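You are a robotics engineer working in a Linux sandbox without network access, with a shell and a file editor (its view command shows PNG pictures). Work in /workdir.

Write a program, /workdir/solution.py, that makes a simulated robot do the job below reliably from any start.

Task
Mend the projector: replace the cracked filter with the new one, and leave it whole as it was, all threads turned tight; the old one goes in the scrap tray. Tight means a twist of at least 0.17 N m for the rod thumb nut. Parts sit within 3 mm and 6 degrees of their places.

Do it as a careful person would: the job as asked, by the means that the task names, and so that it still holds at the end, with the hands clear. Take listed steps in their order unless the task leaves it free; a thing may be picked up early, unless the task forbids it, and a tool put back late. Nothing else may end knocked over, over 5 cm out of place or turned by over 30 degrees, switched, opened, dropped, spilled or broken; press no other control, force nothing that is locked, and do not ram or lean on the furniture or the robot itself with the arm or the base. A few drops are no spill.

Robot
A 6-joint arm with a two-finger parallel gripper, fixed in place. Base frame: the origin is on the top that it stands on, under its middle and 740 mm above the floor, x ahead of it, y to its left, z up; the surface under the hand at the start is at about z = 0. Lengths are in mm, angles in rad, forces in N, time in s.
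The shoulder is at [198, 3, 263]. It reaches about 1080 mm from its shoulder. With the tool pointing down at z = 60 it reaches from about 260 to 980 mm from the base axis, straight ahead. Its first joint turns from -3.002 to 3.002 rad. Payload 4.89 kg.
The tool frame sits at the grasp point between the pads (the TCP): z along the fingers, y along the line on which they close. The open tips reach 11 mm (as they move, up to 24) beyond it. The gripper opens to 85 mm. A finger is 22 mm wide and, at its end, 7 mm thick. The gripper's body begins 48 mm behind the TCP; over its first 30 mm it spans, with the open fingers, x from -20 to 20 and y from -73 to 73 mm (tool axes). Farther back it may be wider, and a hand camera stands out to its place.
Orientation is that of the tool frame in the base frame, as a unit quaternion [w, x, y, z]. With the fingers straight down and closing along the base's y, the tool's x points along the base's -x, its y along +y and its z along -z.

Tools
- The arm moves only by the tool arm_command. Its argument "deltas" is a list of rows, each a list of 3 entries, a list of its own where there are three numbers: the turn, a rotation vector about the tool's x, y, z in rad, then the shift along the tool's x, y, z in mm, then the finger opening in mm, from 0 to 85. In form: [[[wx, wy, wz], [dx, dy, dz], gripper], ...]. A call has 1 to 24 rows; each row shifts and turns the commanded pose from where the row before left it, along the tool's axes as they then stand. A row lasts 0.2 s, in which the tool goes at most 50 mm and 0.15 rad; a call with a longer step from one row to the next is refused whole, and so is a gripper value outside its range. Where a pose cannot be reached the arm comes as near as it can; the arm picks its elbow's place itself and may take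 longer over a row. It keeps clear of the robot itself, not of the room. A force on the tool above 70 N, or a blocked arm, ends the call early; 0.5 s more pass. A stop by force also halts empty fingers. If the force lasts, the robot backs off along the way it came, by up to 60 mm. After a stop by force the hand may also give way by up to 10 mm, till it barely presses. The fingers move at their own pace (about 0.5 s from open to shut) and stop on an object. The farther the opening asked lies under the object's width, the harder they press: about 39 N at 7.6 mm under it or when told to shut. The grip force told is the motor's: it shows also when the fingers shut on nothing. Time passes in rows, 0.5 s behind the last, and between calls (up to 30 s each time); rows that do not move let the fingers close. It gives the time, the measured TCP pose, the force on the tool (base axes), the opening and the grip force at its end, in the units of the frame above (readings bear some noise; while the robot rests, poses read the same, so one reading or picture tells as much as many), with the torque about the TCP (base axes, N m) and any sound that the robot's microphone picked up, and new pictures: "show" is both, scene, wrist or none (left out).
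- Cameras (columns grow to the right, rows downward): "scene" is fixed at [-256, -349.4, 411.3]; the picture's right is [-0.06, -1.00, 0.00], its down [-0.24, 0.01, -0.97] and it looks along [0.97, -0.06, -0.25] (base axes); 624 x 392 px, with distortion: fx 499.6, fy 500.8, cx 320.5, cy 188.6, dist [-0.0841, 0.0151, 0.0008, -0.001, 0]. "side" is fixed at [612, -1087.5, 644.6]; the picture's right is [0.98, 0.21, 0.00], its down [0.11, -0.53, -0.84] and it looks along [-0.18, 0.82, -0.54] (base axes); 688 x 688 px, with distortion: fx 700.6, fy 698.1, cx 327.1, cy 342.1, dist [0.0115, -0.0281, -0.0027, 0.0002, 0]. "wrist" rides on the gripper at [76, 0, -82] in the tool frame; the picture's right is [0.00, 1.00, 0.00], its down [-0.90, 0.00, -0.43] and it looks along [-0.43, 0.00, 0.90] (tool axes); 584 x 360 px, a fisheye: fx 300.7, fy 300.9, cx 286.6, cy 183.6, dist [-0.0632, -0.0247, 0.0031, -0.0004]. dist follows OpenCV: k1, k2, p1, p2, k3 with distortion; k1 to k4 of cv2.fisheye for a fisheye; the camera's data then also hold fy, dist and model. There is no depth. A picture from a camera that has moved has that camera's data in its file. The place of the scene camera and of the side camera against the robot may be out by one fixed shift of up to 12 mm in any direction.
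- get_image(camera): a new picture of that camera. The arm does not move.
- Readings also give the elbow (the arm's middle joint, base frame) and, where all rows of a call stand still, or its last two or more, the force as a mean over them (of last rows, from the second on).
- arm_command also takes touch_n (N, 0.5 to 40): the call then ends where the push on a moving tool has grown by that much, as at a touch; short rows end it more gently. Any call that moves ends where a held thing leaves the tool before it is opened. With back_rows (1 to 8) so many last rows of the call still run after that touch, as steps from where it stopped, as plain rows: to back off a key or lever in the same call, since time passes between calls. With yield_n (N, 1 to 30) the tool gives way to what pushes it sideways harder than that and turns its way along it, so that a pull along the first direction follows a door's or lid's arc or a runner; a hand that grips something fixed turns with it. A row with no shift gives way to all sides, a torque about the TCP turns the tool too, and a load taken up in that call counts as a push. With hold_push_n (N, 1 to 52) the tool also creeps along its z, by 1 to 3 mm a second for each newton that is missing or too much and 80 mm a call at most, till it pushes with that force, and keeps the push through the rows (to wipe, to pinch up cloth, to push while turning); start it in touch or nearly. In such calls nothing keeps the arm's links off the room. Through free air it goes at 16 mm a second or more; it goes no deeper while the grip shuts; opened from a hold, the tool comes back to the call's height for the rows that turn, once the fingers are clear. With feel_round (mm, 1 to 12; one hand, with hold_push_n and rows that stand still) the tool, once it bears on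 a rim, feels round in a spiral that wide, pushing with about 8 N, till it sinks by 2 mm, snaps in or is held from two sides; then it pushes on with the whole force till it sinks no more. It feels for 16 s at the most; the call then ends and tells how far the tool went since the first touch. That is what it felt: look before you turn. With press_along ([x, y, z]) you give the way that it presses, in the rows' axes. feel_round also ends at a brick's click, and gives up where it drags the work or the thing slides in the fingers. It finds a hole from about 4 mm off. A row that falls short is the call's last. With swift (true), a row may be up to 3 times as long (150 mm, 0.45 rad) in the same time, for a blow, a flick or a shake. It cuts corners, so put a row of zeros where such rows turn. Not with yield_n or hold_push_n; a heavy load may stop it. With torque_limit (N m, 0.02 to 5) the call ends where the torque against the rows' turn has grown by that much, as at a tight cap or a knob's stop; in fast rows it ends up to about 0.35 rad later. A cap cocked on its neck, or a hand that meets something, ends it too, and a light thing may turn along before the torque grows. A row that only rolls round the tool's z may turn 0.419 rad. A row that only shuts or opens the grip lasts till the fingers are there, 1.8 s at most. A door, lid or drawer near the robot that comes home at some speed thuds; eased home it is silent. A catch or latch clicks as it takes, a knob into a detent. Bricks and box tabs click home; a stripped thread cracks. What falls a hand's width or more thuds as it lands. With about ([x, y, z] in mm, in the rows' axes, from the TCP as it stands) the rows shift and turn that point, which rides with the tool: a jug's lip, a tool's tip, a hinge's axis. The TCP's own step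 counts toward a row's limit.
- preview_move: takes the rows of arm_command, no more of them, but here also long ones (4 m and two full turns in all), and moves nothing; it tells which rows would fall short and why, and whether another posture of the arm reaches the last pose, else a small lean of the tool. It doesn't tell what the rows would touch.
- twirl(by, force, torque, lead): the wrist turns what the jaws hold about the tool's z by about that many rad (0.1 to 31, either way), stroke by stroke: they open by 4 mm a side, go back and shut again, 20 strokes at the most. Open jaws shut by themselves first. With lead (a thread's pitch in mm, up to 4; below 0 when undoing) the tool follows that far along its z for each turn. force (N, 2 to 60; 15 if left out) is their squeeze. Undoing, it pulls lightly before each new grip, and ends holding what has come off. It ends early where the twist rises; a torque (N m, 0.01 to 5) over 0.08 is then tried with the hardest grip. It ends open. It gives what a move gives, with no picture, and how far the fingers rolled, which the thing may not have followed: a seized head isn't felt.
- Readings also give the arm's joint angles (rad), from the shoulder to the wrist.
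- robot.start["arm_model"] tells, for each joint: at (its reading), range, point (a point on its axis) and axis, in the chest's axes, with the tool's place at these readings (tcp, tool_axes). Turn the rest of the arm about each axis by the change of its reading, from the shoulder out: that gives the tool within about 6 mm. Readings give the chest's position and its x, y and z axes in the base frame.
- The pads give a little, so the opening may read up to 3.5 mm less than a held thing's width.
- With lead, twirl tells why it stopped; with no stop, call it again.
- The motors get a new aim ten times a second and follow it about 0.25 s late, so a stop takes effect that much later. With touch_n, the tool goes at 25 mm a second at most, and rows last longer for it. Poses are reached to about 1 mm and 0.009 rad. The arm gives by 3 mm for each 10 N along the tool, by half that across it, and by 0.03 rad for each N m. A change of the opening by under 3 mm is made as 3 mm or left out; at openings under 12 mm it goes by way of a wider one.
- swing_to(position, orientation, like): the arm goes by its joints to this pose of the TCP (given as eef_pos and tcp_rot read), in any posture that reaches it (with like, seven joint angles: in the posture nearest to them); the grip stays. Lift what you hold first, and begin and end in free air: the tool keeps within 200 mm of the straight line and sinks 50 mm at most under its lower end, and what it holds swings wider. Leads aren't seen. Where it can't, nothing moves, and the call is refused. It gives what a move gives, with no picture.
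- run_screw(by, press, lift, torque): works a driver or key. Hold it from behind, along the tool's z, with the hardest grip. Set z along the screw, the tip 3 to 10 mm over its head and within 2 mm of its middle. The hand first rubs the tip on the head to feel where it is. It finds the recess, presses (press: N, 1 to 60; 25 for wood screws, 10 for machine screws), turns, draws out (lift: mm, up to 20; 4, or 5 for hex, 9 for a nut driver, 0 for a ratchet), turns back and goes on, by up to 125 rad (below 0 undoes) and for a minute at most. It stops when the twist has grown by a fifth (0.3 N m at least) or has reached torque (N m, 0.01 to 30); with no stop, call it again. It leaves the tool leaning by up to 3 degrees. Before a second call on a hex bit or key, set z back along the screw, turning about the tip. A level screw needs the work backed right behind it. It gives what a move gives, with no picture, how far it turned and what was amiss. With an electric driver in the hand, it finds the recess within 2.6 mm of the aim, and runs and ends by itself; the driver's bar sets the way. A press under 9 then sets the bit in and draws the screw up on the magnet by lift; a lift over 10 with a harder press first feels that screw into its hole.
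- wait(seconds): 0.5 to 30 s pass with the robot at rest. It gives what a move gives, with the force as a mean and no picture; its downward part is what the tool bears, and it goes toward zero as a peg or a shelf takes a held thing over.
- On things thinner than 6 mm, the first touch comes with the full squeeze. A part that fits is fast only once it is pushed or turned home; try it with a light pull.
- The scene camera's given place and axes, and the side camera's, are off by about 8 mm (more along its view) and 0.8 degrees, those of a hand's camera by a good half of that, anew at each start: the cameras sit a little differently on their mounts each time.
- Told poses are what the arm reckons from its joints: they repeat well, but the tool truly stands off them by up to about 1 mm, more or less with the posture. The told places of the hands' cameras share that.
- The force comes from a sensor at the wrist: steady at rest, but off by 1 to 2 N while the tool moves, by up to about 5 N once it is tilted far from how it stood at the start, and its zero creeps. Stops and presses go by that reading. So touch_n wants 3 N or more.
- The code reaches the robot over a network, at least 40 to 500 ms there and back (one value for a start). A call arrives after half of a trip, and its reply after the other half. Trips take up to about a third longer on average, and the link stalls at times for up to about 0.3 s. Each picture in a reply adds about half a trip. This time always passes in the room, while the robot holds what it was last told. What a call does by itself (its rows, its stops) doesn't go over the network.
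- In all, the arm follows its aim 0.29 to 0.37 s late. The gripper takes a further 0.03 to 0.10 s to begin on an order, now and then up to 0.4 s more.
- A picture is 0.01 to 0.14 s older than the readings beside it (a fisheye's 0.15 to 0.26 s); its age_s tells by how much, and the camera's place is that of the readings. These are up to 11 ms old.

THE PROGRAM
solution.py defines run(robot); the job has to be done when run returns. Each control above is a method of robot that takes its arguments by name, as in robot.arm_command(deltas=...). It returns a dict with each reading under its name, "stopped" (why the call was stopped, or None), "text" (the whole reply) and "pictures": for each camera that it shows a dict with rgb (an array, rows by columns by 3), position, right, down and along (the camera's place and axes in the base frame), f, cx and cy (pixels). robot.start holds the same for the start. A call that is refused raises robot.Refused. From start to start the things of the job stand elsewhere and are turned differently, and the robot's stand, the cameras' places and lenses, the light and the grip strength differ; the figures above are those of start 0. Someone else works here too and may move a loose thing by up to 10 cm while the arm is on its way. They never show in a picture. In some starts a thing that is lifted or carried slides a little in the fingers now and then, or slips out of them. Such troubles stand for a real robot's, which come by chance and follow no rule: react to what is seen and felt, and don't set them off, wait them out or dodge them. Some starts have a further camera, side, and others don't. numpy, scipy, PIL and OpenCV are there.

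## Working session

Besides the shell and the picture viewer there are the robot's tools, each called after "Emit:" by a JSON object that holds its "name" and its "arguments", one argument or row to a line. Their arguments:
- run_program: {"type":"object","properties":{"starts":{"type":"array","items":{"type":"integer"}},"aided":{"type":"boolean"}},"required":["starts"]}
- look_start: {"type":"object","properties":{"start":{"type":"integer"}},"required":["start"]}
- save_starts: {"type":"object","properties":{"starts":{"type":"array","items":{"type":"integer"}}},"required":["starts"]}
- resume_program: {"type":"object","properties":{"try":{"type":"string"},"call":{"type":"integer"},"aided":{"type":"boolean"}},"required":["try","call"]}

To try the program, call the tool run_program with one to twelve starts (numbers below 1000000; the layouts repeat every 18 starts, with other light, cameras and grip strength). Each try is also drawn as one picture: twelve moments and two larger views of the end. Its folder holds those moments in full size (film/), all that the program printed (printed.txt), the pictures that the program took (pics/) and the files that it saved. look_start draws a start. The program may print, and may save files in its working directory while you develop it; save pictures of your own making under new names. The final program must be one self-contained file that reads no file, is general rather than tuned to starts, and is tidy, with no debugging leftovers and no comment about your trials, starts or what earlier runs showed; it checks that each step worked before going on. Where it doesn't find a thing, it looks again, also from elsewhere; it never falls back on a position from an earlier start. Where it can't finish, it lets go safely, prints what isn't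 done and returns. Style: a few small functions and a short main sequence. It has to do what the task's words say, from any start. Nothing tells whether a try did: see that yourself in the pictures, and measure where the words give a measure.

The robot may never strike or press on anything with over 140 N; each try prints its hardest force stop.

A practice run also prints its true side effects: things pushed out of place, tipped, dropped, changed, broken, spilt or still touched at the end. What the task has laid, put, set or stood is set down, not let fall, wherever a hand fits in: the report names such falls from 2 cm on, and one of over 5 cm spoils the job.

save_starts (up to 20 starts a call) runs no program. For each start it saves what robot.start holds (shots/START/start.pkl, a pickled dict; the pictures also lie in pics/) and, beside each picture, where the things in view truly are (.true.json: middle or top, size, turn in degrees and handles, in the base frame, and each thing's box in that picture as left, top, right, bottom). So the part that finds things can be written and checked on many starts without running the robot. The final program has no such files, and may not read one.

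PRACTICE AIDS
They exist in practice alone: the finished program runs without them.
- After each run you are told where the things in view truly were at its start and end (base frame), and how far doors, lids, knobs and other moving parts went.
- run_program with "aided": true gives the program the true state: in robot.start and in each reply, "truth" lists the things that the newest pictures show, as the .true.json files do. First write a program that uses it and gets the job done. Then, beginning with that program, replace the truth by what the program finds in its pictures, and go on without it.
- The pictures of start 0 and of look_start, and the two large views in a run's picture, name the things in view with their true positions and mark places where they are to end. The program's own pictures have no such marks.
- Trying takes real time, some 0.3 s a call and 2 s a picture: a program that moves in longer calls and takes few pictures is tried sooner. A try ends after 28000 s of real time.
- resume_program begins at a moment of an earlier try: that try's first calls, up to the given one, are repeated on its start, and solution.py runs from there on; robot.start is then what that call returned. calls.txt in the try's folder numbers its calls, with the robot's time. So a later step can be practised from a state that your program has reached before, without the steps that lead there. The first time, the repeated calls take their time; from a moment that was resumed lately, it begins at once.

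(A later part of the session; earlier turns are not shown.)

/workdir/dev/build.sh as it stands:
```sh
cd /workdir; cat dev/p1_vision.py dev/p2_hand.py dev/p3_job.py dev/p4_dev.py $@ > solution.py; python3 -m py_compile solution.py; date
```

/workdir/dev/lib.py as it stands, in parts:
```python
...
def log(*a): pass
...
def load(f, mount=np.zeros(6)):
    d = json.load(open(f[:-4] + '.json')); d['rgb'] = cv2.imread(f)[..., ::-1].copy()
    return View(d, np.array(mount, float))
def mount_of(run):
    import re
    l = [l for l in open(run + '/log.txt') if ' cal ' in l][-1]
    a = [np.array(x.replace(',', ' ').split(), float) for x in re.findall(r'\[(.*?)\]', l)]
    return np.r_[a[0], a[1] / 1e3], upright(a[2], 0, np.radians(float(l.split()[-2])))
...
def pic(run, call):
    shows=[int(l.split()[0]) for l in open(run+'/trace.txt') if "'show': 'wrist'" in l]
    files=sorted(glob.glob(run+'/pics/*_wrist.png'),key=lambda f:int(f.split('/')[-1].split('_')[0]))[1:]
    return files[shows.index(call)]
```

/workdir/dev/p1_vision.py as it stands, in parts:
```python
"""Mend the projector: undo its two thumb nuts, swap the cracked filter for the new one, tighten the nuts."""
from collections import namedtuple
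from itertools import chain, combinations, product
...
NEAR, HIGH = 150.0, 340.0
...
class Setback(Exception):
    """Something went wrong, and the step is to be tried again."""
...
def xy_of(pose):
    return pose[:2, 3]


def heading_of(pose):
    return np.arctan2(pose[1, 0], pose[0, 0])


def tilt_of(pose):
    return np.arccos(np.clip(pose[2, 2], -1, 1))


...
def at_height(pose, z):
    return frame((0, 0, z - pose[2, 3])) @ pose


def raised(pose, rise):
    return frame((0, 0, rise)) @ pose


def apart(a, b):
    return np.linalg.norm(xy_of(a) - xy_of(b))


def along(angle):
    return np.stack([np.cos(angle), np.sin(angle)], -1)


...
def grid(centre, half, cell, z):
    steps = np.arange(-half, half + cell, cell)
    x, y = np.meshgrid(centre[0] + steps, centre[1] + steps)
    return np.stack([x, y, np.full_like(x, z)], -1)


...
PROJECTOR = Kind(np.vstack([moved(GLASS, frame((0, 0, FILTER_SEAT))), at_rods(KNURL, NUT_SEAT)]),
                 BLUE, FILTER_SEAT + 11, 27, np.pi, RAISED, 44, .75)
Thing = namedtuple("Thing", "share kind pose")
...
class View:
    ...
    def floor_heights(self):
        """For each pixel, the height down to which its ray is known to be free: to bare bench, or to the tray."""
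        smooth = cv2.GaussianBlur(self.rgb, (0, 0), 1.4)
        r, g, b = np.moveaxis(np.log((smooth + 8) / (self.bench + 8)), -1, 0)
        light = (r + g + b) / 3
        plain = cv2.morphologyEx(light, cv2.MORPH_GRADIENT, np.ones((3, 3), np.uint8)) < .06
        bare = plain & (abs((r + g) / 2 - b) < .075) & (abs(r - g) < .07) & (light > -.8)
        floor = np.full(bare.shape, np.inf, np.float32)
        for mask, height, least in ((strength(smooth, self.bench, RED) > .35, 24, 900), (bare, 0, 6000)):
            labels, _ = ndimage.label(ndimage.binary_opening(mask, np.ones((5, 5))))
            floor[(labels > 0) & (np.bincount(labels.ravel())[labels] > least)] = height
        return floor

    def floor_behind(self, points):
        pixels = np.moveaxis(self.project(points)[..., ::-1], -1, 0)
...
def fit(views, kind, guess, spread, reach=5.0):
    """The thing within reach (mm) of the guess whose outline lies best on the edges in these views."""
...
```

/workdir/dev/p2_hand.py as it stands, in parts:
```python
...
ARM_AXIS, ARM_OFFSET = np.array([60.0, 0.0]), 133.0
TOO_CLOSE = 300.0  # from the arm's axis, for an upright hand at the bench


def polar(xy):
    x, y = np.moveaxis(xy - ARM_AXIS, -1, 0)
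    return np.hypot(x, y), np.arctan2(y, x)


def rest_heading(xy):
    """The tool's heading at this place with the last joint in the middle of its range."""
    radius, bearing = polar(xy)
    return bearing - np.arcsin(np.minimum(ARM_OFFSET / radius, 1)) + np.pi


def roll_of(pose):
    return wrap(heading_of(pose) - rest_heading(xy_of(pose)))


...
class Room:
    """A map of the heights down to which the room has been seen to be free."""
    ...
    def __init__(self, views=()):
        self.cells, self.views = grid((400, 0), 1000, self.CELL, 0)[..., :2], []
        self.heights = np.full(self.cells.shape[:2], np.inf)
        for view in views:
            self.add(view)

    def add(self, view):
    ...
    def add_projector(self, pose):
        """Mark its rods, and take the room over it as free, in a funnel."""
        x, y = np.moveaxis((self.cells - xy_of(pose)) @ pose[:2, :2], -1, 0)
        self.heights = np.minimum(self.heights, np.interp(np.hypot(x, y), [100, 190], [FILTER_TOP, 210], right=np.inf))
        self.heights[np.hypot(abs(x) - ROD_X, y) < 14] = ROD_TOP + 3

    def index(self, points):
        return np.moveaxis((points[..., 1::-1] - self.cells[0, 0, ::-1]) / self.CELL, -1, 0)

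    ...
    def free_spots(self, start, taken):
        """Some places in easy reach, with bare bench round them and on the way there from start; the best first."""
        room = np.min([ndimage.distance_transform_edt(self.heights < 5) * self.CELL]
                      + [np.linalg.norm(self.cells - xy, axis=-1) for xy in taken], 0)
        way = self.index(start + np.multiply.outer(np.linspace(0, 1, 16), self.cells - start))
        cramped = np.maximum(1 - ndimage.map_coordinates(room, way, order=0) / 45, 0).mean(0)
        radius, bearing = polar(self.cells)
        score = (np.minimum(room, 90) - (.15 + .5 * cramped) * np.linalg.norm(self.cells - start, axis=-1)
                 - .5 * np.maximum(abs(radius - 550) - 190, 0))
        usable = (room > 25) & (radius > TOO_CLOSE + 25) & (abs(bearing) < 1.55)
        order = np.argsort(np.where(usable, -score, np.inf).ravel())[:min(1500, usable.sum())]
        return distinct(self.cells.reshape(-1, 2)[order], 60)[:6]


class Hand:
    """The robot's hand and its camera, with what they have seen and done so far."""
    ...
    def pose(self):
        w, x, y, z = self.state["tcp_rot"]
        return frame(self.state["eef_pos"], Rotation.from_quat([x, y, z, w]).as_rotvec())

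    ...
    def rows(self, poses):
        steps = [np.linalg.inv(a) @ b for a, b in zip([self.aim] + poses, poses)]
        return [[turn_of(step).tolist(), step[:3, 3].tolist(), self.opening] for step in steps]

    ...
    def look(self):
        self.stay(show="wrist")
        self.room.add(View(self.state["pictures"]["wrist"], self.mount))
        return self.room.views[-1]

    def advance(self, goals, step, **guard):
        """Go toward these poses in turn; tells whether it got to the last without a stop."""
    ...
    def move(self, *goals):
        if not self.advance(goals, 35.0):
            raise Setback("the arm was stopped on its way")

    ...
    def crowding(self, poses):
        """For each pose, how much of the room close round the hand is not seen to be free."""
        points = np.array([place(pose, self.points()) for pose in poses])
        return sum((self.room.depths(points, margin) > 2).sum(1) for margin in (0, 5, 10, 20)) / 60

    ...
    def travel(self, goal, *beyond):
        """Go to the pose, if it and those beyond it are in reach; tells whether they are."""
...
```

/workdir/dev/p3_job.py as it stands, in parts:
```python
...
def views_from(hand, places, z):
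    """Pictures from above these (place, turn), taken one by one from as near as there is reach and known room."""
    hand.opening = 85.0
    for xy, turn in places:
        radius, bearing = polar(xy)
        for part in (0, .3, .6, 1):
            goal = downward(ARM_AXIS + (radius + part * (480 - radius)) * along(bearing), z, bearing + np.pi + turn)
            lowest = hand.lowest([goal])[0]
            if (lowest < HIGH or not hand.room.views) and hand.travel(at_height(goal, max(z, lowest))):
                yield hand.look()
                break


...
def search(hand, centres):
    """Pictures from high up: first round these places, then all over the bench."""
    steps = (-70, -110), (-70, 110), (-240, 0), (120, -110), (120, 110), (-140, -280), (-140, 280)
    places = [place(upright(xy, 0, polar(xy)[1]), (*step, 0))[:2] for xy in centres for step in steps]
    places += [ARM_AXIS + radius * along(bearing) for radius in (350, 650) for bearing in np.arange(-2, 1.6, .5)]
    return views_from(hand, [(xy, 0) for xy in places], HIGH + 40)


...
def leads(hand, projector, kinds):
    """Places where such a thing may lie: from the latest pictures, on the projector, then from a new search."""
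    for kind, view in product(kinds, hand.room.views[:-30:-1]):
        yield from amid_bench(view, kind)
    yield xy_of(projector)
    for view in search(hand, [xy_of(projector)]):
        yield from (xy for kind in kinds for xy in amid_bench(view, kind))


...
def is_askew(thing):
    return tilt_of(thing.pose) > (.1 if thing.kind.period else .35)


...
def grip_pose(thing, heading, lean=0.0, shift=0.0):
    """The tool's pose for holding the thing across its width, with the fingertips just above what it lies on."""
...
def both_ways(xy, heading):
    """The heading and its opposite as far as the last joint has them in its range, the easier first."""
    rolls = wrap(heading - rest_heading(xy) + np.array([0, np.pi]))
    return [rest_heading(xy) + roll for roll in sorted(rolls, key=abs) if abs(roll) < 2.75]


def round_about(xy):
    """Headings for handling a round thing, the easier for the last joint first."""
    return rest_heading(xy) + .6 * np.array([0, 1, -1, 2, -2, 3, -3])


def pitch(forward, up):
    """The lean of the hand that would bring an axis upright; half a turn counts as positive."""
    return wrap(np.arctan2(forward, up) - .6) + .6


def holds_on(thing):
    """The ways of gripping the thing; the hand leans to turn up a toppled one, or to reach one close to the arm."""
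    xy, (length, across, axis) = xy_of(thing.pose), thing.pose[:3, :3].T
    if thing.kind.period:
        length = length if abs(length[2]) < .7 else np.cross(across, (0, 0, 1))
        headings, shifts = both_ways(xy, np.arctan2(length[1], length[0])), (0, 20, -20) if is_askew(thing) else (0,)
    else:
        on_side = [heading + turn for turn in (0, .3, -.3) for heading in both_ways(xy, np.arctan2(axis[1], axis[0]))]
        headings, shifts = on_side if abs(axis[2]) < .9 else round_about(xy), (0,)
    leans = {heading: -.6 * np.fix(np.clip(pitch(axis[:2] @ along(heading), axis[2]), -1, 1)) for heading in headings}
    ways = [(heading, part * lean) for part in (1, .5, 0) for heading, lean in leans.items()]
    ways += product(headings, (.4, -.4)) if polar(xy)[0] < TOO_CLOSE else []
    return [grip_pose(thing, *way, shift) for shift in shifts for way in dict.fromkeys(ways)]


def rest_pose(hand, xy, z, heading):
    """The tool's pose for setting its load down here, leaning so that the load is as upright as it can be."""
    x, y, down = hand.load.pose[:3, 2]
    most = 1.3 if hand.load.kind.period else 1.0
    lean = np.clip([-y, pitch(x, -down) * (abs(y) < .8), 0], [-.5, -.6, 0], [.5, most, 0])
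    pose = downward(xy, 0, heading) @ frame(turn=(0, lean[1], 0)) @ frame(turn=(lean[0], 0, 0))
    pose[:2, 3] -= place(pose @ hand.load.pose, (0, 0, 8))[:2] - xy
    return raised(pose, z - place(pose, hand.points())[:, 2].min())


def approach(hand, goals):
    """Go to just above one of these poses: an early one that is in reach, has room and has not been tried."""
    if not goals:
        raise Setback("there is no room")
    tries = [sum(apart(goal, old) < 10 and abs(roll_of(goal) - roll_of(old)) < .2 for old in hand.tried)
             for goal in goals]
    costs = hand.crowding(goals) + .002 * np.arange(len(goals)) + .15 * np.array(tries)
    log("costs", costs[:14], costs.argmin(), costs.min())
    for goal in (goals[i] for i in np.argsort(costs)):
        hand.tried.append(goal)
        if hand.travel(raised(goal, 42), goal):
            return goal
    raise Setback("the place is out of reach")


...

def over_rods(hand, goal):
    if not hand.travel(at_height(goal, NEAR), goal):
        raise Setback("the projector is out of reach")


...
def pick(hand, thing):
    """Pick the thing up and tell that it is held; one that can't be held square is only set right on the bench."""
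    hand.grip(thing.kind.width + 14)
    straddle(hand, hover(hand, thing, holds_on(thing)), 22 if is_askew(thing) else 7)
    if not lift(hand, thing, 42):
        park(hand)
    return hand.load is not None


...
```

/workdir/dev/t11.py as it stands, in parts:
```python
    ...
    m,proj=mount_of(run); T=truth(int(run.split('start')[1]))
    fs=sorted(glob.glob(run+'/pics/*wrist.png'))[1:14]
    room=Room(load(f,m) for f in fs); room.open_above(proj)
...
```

```bash
cd /workdir && export OMP_NUM_THREADS=1; for s in 24 29 28 32; do ls runs/016_start$s/pics | grep -c png; done; free -m; cat > dev/t15.py <<'E'
exec(open('/workdir/dev/lib.py').read())
import sys
run=sys.argv[1]; upto=int(sys.argv[2])
m,p=mount_of(run)
shows=[int(l.split()[0]) for l in open(run+'/trace.txt') if "'show': 'wrist'" in l]
room=Room(); ims=[]; prev=0
def pic_of(room):
    h=room.heights; im=cv2.applyColorMap(np.clip(h/300*255,0,255).astype(np.uint8),cv2.COLORMAP_JET); im[np.isinf(h)]=60
    return cv2.resize(im[::-1][50:350,80:340],None,fx=2,fy=2,interpolation=0)
for i,c in enumerate(shows):
    if c>upto: break
    v=load(pic(run,c),m); room.add(v); room.views.clear()
    n=(room.heights<286).sum()
    if n-prev>500: print(c,n-prev,v.origin.round(),v.bench.round())
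    prev=n
    if i==9 or c==shows[np.searchsorted(shows,upto*.85)]: ims.append(pic_of(room))
ims.append(pic_of(room)); cv2.imwrite('/tmp/m.png',np.hstack(ims))
E
python3 dev/t15.py runs/016_start24 480
```

```text
267
273
307
185
               total        used        free      shared  buff/cache   available
Mem:            3984         314        3712          13         164        3670
Swap:              0           0           0
3 19255 [ 498. -383.  463.] [171. 152. 126.]
9 1083 [ 616. -300.  243.] [155. 136. 109.]
12 903 [ 531. -215.  242.] [135. 118.  94.]
21 1309 [ 443. -302.  243.] [131. 114.  91.]
36 1174 [ 486. -371.  257.] [133. 117.  94.]
71 1026 [ 437. -238.  258.] [144. 128. 102.]
105 1009 [ 698. -307.  304.] [168. 149. 121.]
365 4536 [ 750. -343.  389.] [152. 137. 116.]
429 3376 [ 454. -146.  462.] [163. 145. 118.]
441 2572 [484.   8. 463.] [132. 117.  95.]
450 1554 [334.   0. 463.] [147. 129. 103.]
453 2496 [299. 130. 463.] [131. 115.  92.]
462 948 [229. 262. 462.] [124. 109.  89.]
```

View /tmp/m.png

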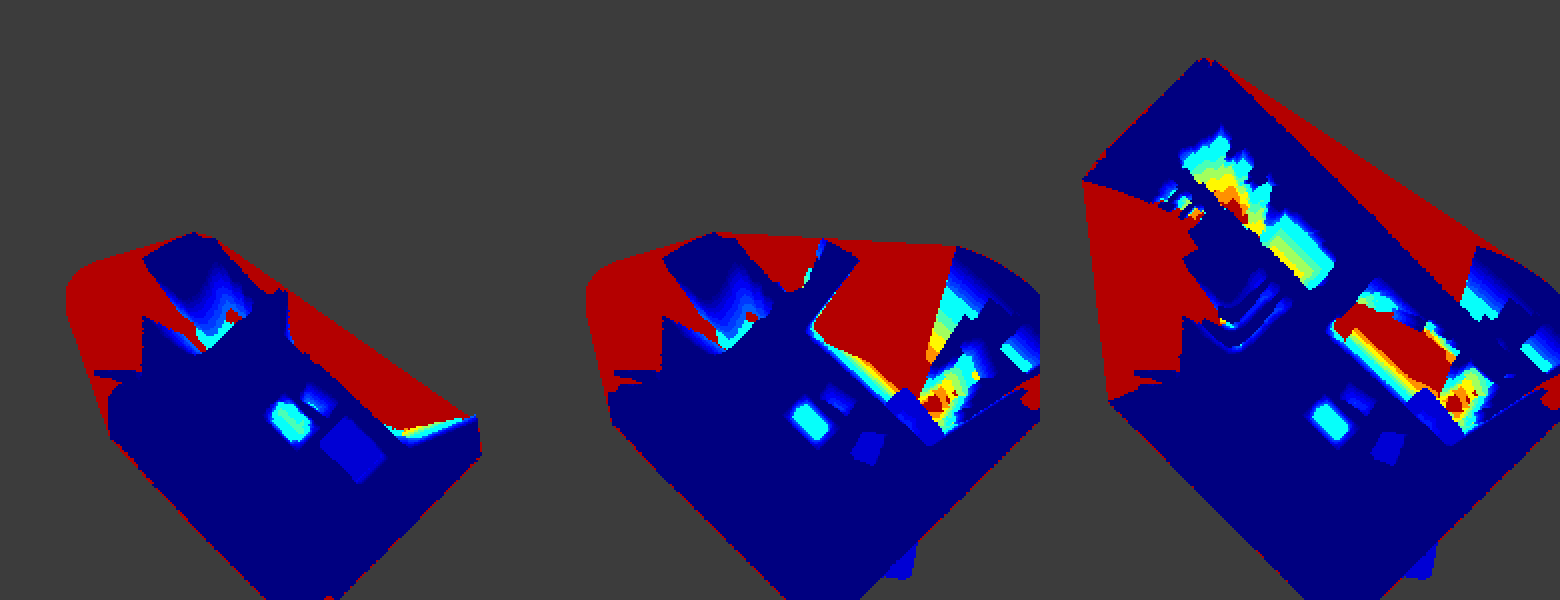

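```bash
cd /workdir && export OMP_NUM_THREADS=1; cat > dev/t16.py <<'E'
exec(open('/workdir/dev/lib.py').read())
import sys
run=sys.argv[1]; rows=[]
for c in sys.argv[2:]:
    v=load(pic(run,int(c))); im=v.lens['rgb'][...,::-1].copy(); o=im.copy()
    o[v.floor==0]=o[v.floor==0]*.5+(0,120,0); o[v.floor==24]=o[v.floor==24]*.5+(120,0,0)
    rows.append(np.hstack([im,o])); print(c,v.bench)
cv2.imwrite('/tmp/m.png',np.vstack(rows))
E
python3 dev/t16.py runs/016_start24 365 362 359
```

```text
365 [151.93 136.95 115.78]
362 [177.86 159.85 132.99]
359 [168.81 150.01 123.  ]
```

View /tmp/m.png

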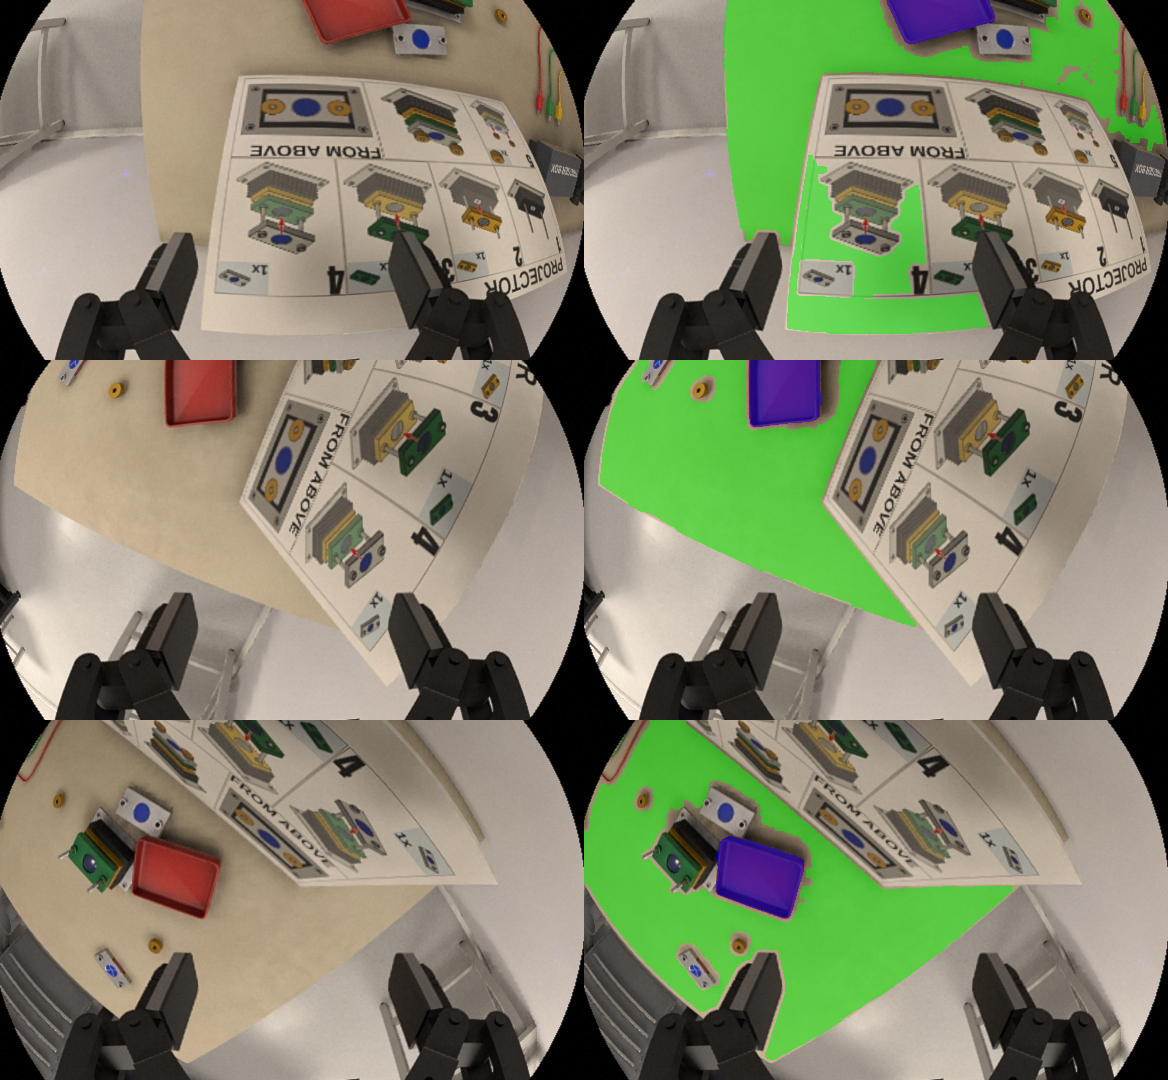

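```bash
cd /workdir && export OMP_NUM_THREADS=1; cat > dev/t17.py <<'E'
exec(open('/workdir/dev/lib.py').read())
import sys,pickle
from multiprocessing import Pool
def comps(f):
    v=load(f); smooth=cv2.GaussianBlur(v.rgb,(0,0),1.4)
    r,g,b=np.moveaxis(np.log((smooth+8)/(v.bench+8)),-1,0)
    lab,n=ndimage.label(v.floor==0); w=(r+g)/2-b
    return [(f,i,int((lab==i).sum()),float(np.median(w[lab==i])),float(np.log(v.bench[:2].mean()/v.bench[2]))) for i in range(1,n+1)]
files=[f for r in glob.glob('runs/01[46]_*') for f in sorted(glob.glob(r+'/pics/*wrist.png'))]
R=sum(Pool(2).map(comps,files),[]); pickle.dump(R,open('/tmp/comps.pkl','wb'))
m=np.array([r[3] for r in R]); print(len(files),len(R)); print(np.histogram(m,np.arange(-.08,.05,.01)))
bad=sorted(R,key=lambda r:r[3])[:24]; ims=[]
for f,i,n,w,bw in bad:
    v=load(f); lab,_=ndimage.label(v.floor==0); o=v.lens['rgb'][...,::-1].copy(); o[lab==i]=o[lab==i]*.5+(0,120,0)
    cv2.putText(o,f'{f[5:16]} {w:.3f} {bw:.2f} {n}',(5,25),0,.8,(0,0,255),2); ims.append(cv2.resize(o,None,fx=.6,fy=.6))
cv2.imwrite('/tmp/m.png',np.vstack([np.hstack(ims[i:i+4]) for i in range(0,24,4)]))
E
time python3 dev/t17.py
```

```text
1726 1915
(array([  0,   1,   0,   0,  13, 100, 695, 982,  68,  23,  23,   1]), array([-0.08, -0.07, -0.06, -0.05, -0.04, -0.03, -0.02, -0.01, -0.  ,  0.01,  0.02,  0.03,  0.04]))
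real	0m35.686s
user	0m58.500s
sys	0m8.943s
```

View /tmp/m.png

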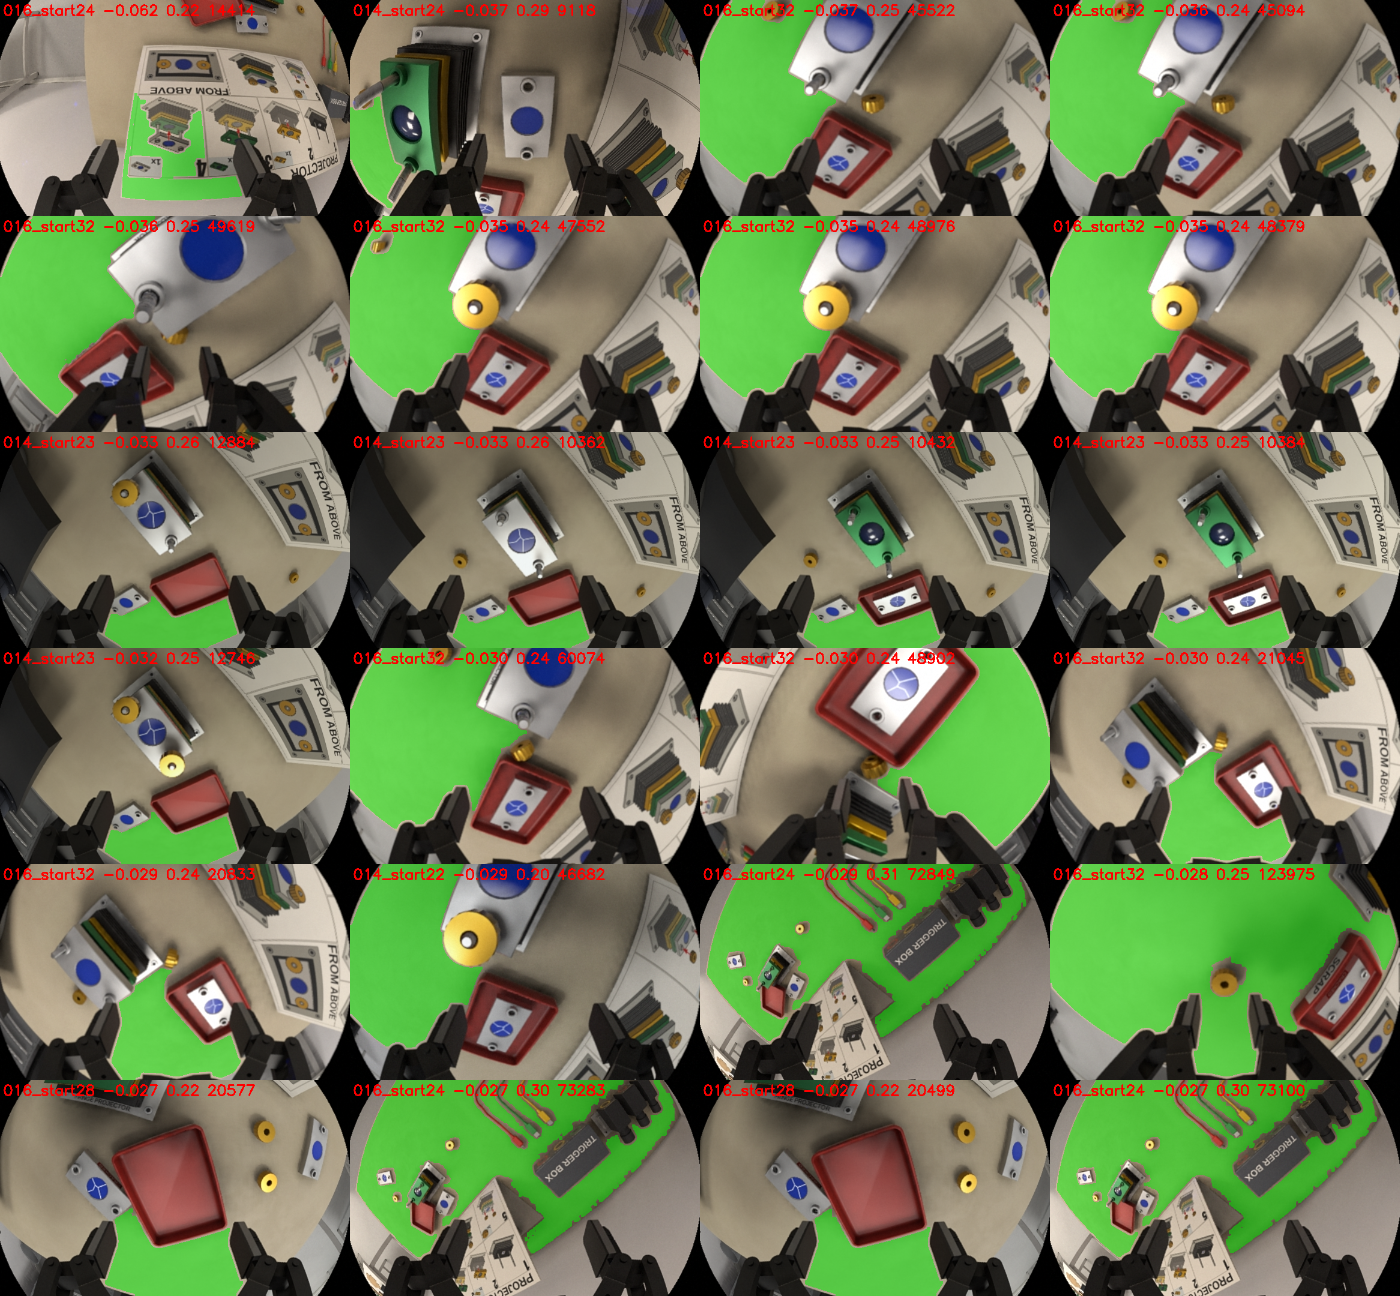

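```bash
cd /workdir && export OMP_NUM_THREADS=1; cat > /tmp/t.py <<'E'
exec(open('/workdir/dev/lib.py').read())
import pickle,collections
R=pickle.load(open('/tmp/comps.pkl','rb'))
by=collections.defaultdict(list)
for r in R: by[r[0].split('/')[1]].append(r[3]+r[4])
med={k:np.median(v) for k,v in by.items()}; print({k:round(float(v),2) for k,v in med.items()})
bad=sorted(R,key=lambda r:r[3]+r[4]-med[r[0].split('/')[1]])[:12]+sorted(R,key=lambda r:-r[3])[:36:3]; ims=[]
for f,i,n,w,bw in bad:
    v=load(f); o=v.lens['rgb'][...,::-1].copy(); o[v.floor==0]=o[v.floor==0]*.5+(0,120,0)
    cv2.putText(o,f'{f[5:16]} {w:.3f} {bw:.2f} {n}',(5,25),0,.8,(0,0,255),2); ims.append(cv2.resize(o,None,fx=.6,fy=.6))
cv2.imwrite('/tmp/m.png',np.vstack([np.hstack(ims[i:i+4]) for i in range(0,24,4)]))
E
python3 /tmp/t.py
```

```text
{'016_start28': 0.21, '014_start22': 0.18, '014_start23': 0.24, '014_start31': 0.19, '016_start32': 0.22, '014_start32': 0.22, '016_start29': 0.22, '014_start28': 0.21, '014_start26': 0.27, '014_start24': 0.27, '016_start24': 0.27, '014_start30': 0.27}
```

View /tmp/m.png

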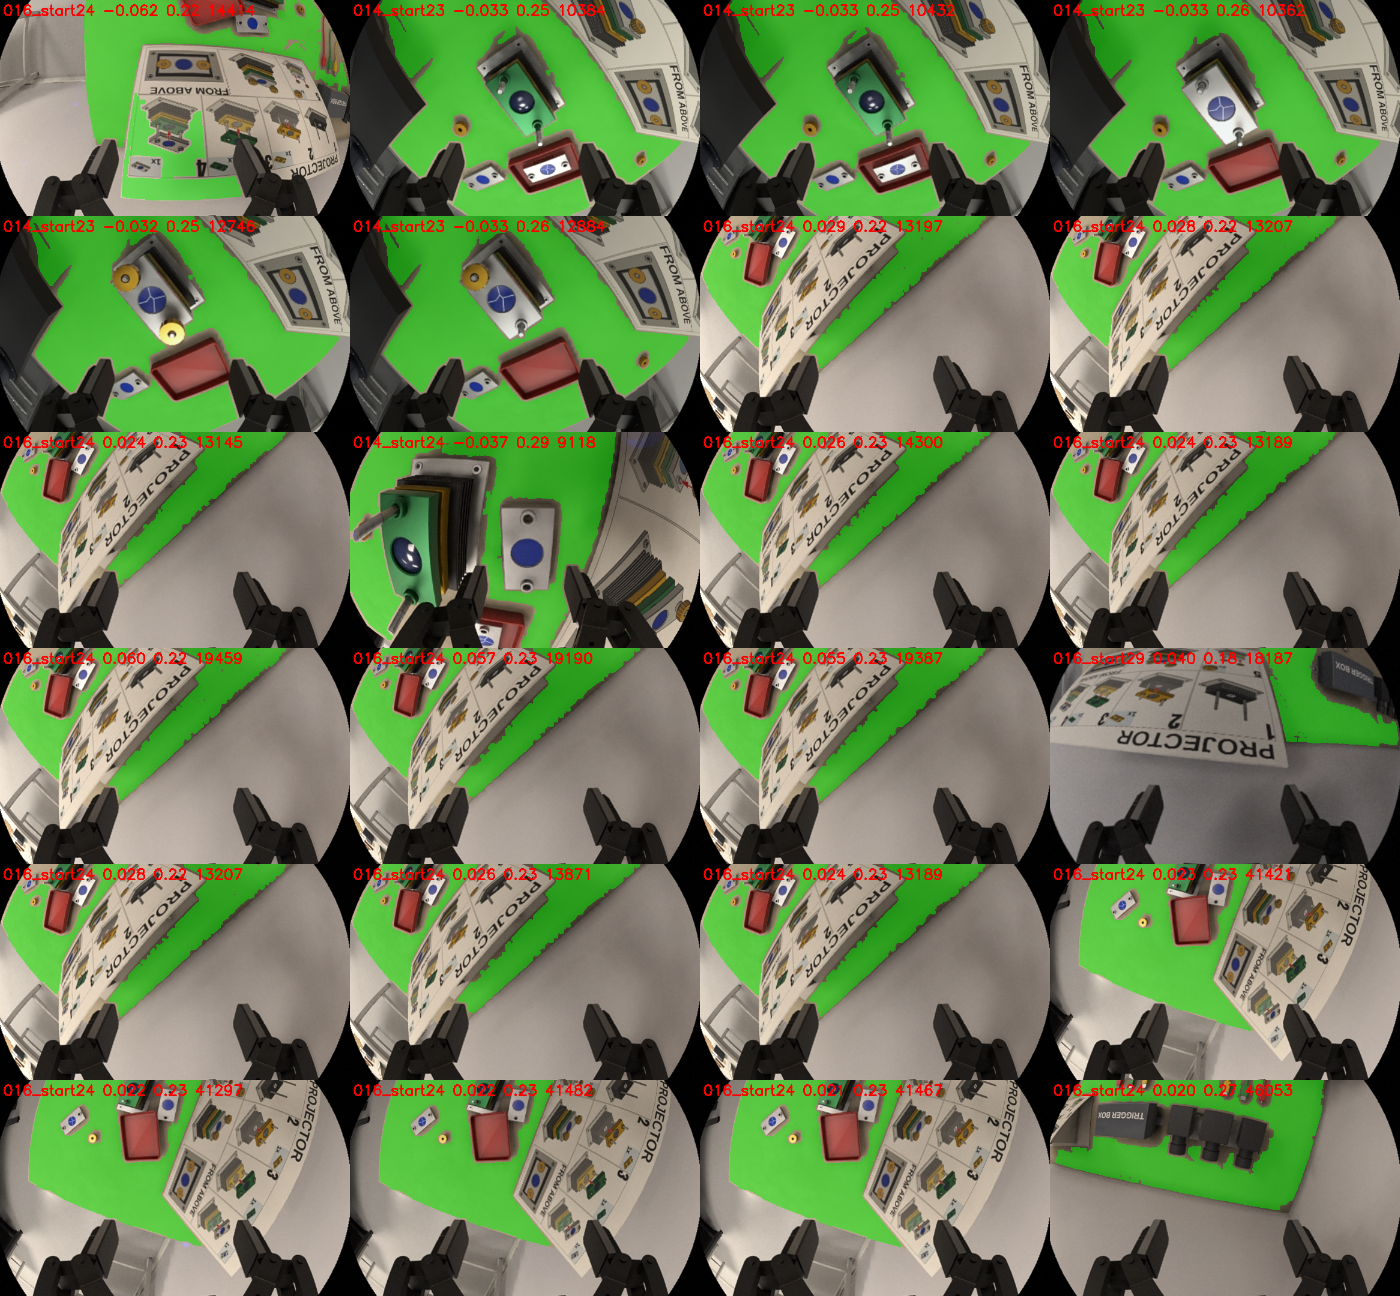

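```bash
cd /workdir && python3 - <<'E'
def sub(s,a,b):
    assert a in s, a
    return s.replace(a,b)
s=open('dev/p1_vision.py').read()
s=sub(s,"from collections import namedtuple","from collections import deque, namedtuple")
s=sub(s,'''        light = (r + g + b) / 3
''','''        light, warmth = (r + g + b) / 3, (r + g) / 2 - b
''')
s=sub(s,"abs((r + g) / 2 - b) < .075","abs(warmth) < .075")
s=sub(s,'''            labels, _ = ndimage.label(ndimage.binary_opening(mask, np.ones((5, 5))))
            floor[(labels > 0) & (np.bincount(labels.ravel())[labels] > least)] = height
''','''            labels, _ = ndimage.label(ndimage.binary_opening(mask, np.ones((5, 5))))
            sizes = np.bincount(labels.ravel())
            papery = np.bincount(labels.ravel(), warmth.ravel()) < -.04 * sizes
            floor[(labels > 0) & ((sizes > least) & ~papery)[labels]] = height
''')
open('dev/p1_vision.py','w').write(s)

s=open('dev/p2_hand.py').read()
s=sub(s,"grid((400, 0), 1000, self.CELL, 0)[..., :2], []","grid((400, 0), 1000, self.CELL, 0)[..., :2], deque(maxlen=30)")
s=sub(s,'''        if not self.advance(goals, 35.0):
''','''        """Go by way of these poses; high up, where only walls stand, it goes slowly and stops at a touch."""
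        if not self.advance(goals, 35.0, **({"touch_n": 15} if goals[-1][2, 3] > HIGH + 20 else {})):
''')
open('dev/p2_hand.py','w').write(s)

s=open('dev/p3_job.py').read()
s=sub(s,'''    hand.opening = 85.0
    for xy, turn''','''    if hand.aim[2, 3] < 60:
        hand.move(at_height(hand.aim, 70))
    hand.opening = 85.0
    for xy, turn''')
s=sub(s,"product(kinds, hand.room.views[:-30:-1])","product(kinds, reversed(hand.room.views))")
a=s.index("def holds_on"); b=s.index("def rest_pose")
s=s[:a]+'''def holds_on(thing):
    """The ways of gripping the thing, leaning so that a toppled one can be turned up; then ways that reach farther."""
    xy, (length, across, axis) = xy_of(thing.pose), thing.pose[:3, :3].T
    if thing.kind.period:
        length = length if abs(length[2]) < .7 else np.cross(across, (0, 0, 1))
        headings = spares = both_ways(xy, np.arctan2(length[1], length[0]))
        shifts = (0, 20, -20)
    else:
        on_side = [heading + turn for turn in (0, .3, -.3) for heading in both_ways(xy, np.arctan2(axis[1], axis[0]))]
        spares, shifts = round_about(xy), (0,)
        headings = on_side if abs(axis[2]) < .9 else spares
    leans = {heading: -.6 * np.fix(np.clip(pitch(axis[:2] @ along(heading), axis[2]), -1, 1)) for heading in headings}
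    ways = dict.fromkeys((heading, part * lean) for part in (1, .5, 0) for heading, lean in leans.items())
    return ([grip_pose(thing, *way, shift) for shift in shifts[:3 if is_askew(thing) else 1] for way in ways],
            [grip_pose(thing, way, lean, shift) for lean, way, shift in product((.4, -.4, .7, -.7), spares, shifts)])


'''+s[b:]
a=s.index("def approach"); b=s.index("def over_rods")
s=s[:a]+'''def approach(hand, *choices):
    """Go to just above a pose from the first list that has one in reach; roomy and untried poses come first."""
    for goals in filter(None, choices):
        tries = [sum(apart(goal, old) < 10 and abs(roll_of(goal) - roll_of(old)) < .2 for old in hand.tried)
                 for goal in goals]
        costs = hand.crowding(goals) + .002 * np.arange(len(goals)) + .15 * np.array(tries)
        log("costs", costs[:14], costs.argmin(), costs.min())
        for goal in (goals[i] for i in np.argsort(costs)):
            if hand.travel(raised(goal, 42), goal):
                hand.tried.append(goal)
                return goal
    raise Setback("the place is out of reach")


def hover(hand, thing, *choices):
    """Approach one of these poses at the thing, and see that it is still there."""
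    goal = approach(hand, *choices)
    seen = fit([hand.look()], thing.kind, thing.pose, (1, 1, 1, .02, .02, .02), 1.5)
    log("hover", seen.share, (seen.pose - thing.pose)[:3, 3], goal[:3, 3], np.degrees([heading_of(goal), np.pi - tilt_of(goal)]))
    if seen.share < .7 * thing.kind.least:
        raise Setback("the thing is not where it was seen")
    return goal


'''+s[b:]
s=sub(s,"hover(hand, thing, holds_on(thing))","hover(hand, thing, *holds_on(thing))")
open('dev/p3_job.py','w').write(s)
s=open('dev/p2_hand.py').read()
s=sub(s,"TOO_CLOSE = 300.0  # from the arm's axis, for an upright hand at the bench\n","")
s=sub(s,"(radius > TOO_CLOSE + 25) & (abs(bearing) < 1.55)","(radius > 325) & (abs(rest_heading(self.cells) - np.pi) < 1.75)")
s=sub(s,"        radius, bearing = polar(self.cells)\n        score","        radius = polar(self.cells)[0]\n        score")
open('dev/p2_hand.py','w').write(s)
E
grep -n "INDUCED\|SETBACK" runs/016_start28/log.txt | head -3; grep -n "INDUCED" runs/016_start29/log.txt; grep -c "" runs/016_start28/calls.txt; grep -n "^1[0-9][0-9] " runs/016_start28/calls.txt | sed -n 60,75p; sed -n 1,5p runs/016_start28/calls.txt
```

```text
97:#167 626s INDUCED DROP [139.5, -411.6, 149.6]
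98:#167 626s SETBACK the part slipped out of the fingers
143:#229 696s SETBACK the place is out of reach
103:#169 618s INDUCED DROP [253.9, -413.5, 97.4]
216:#376 1012s INDUCED DROP [237.5, -551.1, 65.5]
278:#486 1213s INDUCED DROP [336.2, -298.8, 216.2]
323:#574 1372s INDUCED DROP [168.1, -383.0, 121.9]
1737
159:159 613.3 s arm_command
160:160 614.3 s arm_command
161:161 615.3 s arm_command
162:162 616.4 s arm_command
163:163 619.4 s arm_command
164:164 620.6 s arm_command
165:165 623.7 s arm_command
166:166 623.9 s preview_move
167:167 625.7 s arm_command
168:168 625.9 s preview_move
169:169 629.9 s arm_command
170:170 631.0 s arm_command
171:171 631.3 s preview_move
172:172 634.3 s arm_command
173:173 635.4 s arm_command
174:174 635.7 s preview_move
1 0.3 s preview_move
2 0.4 s preview_move
3 0.6 s preview_move
4 0.8 s preview_move
5 1.0 s preview_move
```

```bash
cd /workdir && cat > dev/resume.sh <<'E'
# usage: resume.sh run step [extra]
python3 - "$1" "$2" <<'P' > dev/e6.py
import sys
exec(open('/workdir/dev/lib.py').read())
m,p=mount_of(sys.argv[1])
print(f'''

def find_projector(hand):
    hand.mount = np.array({m.tolist()})
    pose = np.array({p.tolist()})
    hand.move(at_height(hand.aim, 230))
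    for view, _ in zip(search(hand, [xy_of(pose)]), range(2)):
        pass
    hand.room.add_projector(pose)
    log("cal", 0, hand.mount[:3], hand.mount[3:] * 1e3, xy_of(pose), np.degrees(heading_of(pose)), 0)
    return Thing(1, PROJECTOR, pose)


_FIRST, _until, _count = {sys.argv[2]}, until_done, [0]


def until_done(hand, step, *a):
    _count[0] += 1
    return True if 1 < _count[0] < _FIRST + 2 else _until(hand, step, *a)
''')
P
sh dev/build.sh dev/e6.py $3
E
cat > dev/e7.py <<'E'


_D = {}
_look = Hand.look


def _lk(self):
    v = _look(self)
    _D["truth"] = [(t["name"][:9], t.get("centre"), t["yaw"], t.get("tilt")) for t in self.state.get("truth", []) if "filter" in t["name"] or "nut" in t["name"]]
    return v


Hand.look = _lk
_locate = locate


def locate(*a, **k):
    try:
        return _locate(*a, **k)
    finally:
        log("TRUTH", _D.get("truth"))
E
sh dev/resume.sh runs/016_start28 2 dev/e7.py; sed -n 320,345p runs/016_start29/log.txt | grep -v "PREVIEW\|travel" | cut -c1-250
```

```text
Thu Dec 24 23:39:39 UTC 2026
#570 1365s straddle 0.18 [ 0.21 -0.52  0.18]
#571 1366s grip 24.7 29.5 [0.3, 0.2, 0.9]
#574 1372s INDUCED DROP [168.1, -383.0, 121.9]
#574 1372s SETBACK the part slipped out of the fingers
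#574 1372s == fit_nut [-34.0]
#583 1385s on rods NUT 3 [[0.22, array([ 2.77, -4.32,  7.58])]]
#592 1401s seen nut NUT [ 197.33 -403.77   15.55] [178.68  -0.15] 0.91 lead [ 197.35 -403.61]
#592 1401s TRUTH [['new filte', [208.0, -285.0, 85.0], 90.0, 0], ['rod thumb', [345.0, -171.0, 8.0], -26.0, 0], ['rod thumb', [198.0, -404.0, 8.0], 120.0, 180], ['cracked f', [268.0, -447.0, 13.0], 91.0, 0]]
#593 1403s costs [0.88 0.57 0.5  0.31 0.61 0.08 0.2  0.8  0.33 0.35 0.4  0.39 0.12 0.23] 5 0.08
#596 1408s hover 0.77 [ 2.25  0.24 -1.55] [ 187.23 -406.43   28.58] [-166.25   34.38]
#601 1415s straddle 0.08 [ 0.07 -0.27 -0.08]
#602 1416s grip 24.7 33.6 [0.5, 0.2, 0.6]
#603 1420s costs [0.   0.   0.09 0.01 0.27 0.11 0.15 0.55 0.47 0.27 0.1  0.12 0.02 0.09] 0 0.0
#608 1433s set down 0.37 [62.3, -379.6, 23.0] 57.3
#610 1435s == fit_nut [-34.0]
```

Emit:
{"name": "resume_program", "arguments": {
  "try": "016_start28",
  "call": 167,
  "aided": true
}}

```text
start 28: the program ran to its end; ended at 2739 s after 3400 calls; force stops 0; side effects: filter worn was dropped, not set down; picture: runs/017_start28/film.png
truly, at the start (base frame, mm): grating plate middle [158.0, -385.0, 49.0], turned -90.0 degrees; lens plate middle [158.0, -385.0, 67.0], turned -90.0 degrees; new filter middle [189.0, -658.0, 9.0], turned 12.0 degrees; rod thumb nut middle [158.0, -351.0, 101.0], turned -90.0 degrees; rod thumb nut middle [158.0, -419.0, 101.0], turned -90.0 degrees; cracked filter middle [158.0, -385.0, 85.0], turned -90.0 degrees; scrap tray top [57.0, -490.0, 4.0], turned 42.0 degrees; projector leaflet middle [339.0, -382.0, 133.0], turned -95.0 degrees; scrap tray middle [57.0, -490.0, 11.0], turned 42.0 degrees
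truly, at the end (base frame, mm): grating plate middle [158.0, -385.0, 49.0], turned -90.0 degrees; lens plate middle [159.0, -385.0, 67.0], turned -90.0 degrees; new filter middle [189.0, -658.0, 9.0], turned 12.0 degrees; rod thumb nut middle [110.0, -595.0, 8.0], turned 129.0 degrees; rod thumb nut middle [161.0, -561.0, 8.0], turned 168.0 degrees; cracked filter middle [27.0, -410.0, 9.0], turned -119.0 degrees; scrap tray top [57.0, -495.0, 4.0], turned 41.0 degrees; scrap tray middle [57.0, -495.0, 11.0], turned 41.0 degrees; projector leaflet middle [339.0, -382.0, 133.0], turned -95.0 degrees; red plug middle [278.0, -100.0, 8.0], turned -90.0 degrees
scrap filter: the place is out of reach
scrap filter: the place is out of reach
scrap filter: the place is out of reach
scrap filter: the place is out of reach
scrap filter: the place is out of reach
scrap filter: the place is out of reach
scrap filter: the place is out of reach
scrap filter: the place is out of reach
scrap filter: the place is out of reach
scrap filter: the place is out of reach
scrap filter: the place is out of reach
scrap filter: the place is out of reach
scrap filter: the place is out of reach
scrap filter: the place is out of reach
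scrap filter: the place is out of reach
scrap filter: the place is out of reach
scrap filter: the place is out of reach
scrap filter: the place is out of reach
scrap filter: the place is out of reach
scrap filter: the place is out of reach
scrap filter: the place is out of reach
scrap filter: the place is out of reach
scrap filter: the place is out of reach
scrap filter: the place is out of reach
Not done: putting the cracked filter in the tray; fitting the new filter; screwing on the first nut; screwing on the second nut
```

```bash
cd /workdir; ls; ls dev; wc -l dev/p*.py; cat dev/build.sh
```

```text
__pycache__
dev
pics
runs
shots
solution.py
start0
tools_layout.py
base.py
build.sh
e1.py
e2.py
e3.py
e4.py
e5.py
e6.py
e7.py
lay.py
lib.py
mont.py
old_p1.py
old_p2.py
old_p3.py
p1_vision.py
p2_hand.py
p3_job.py
p4_dev.py
resume.sh
sol_005.py
t1.py
t10.py
t11.py
t12.py
t13.py
t14.py
t15.py
t16.py
t17.py
t2.py
t3.py
t4.py
t5.py
t6.py
t7.py
t8.py
t9.py
v2_p1.py
v2_p2.py
v2_p3.py
v3_p1.py
v3_p2.py
v3_p3.py
vis0.py
  367 dev/p1_vision.py
  228 dev/p2_hand.py
  380 dev/p3_job.py
   58 dev/p4_dev.py
 1033 total
cd /workdir; cat dev/p1_vision.py dev/p2_hand.py dev/p3_job.py dev/p4_dev.py $@ > solution.py; python3 -m py_compile solution.py; date
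```

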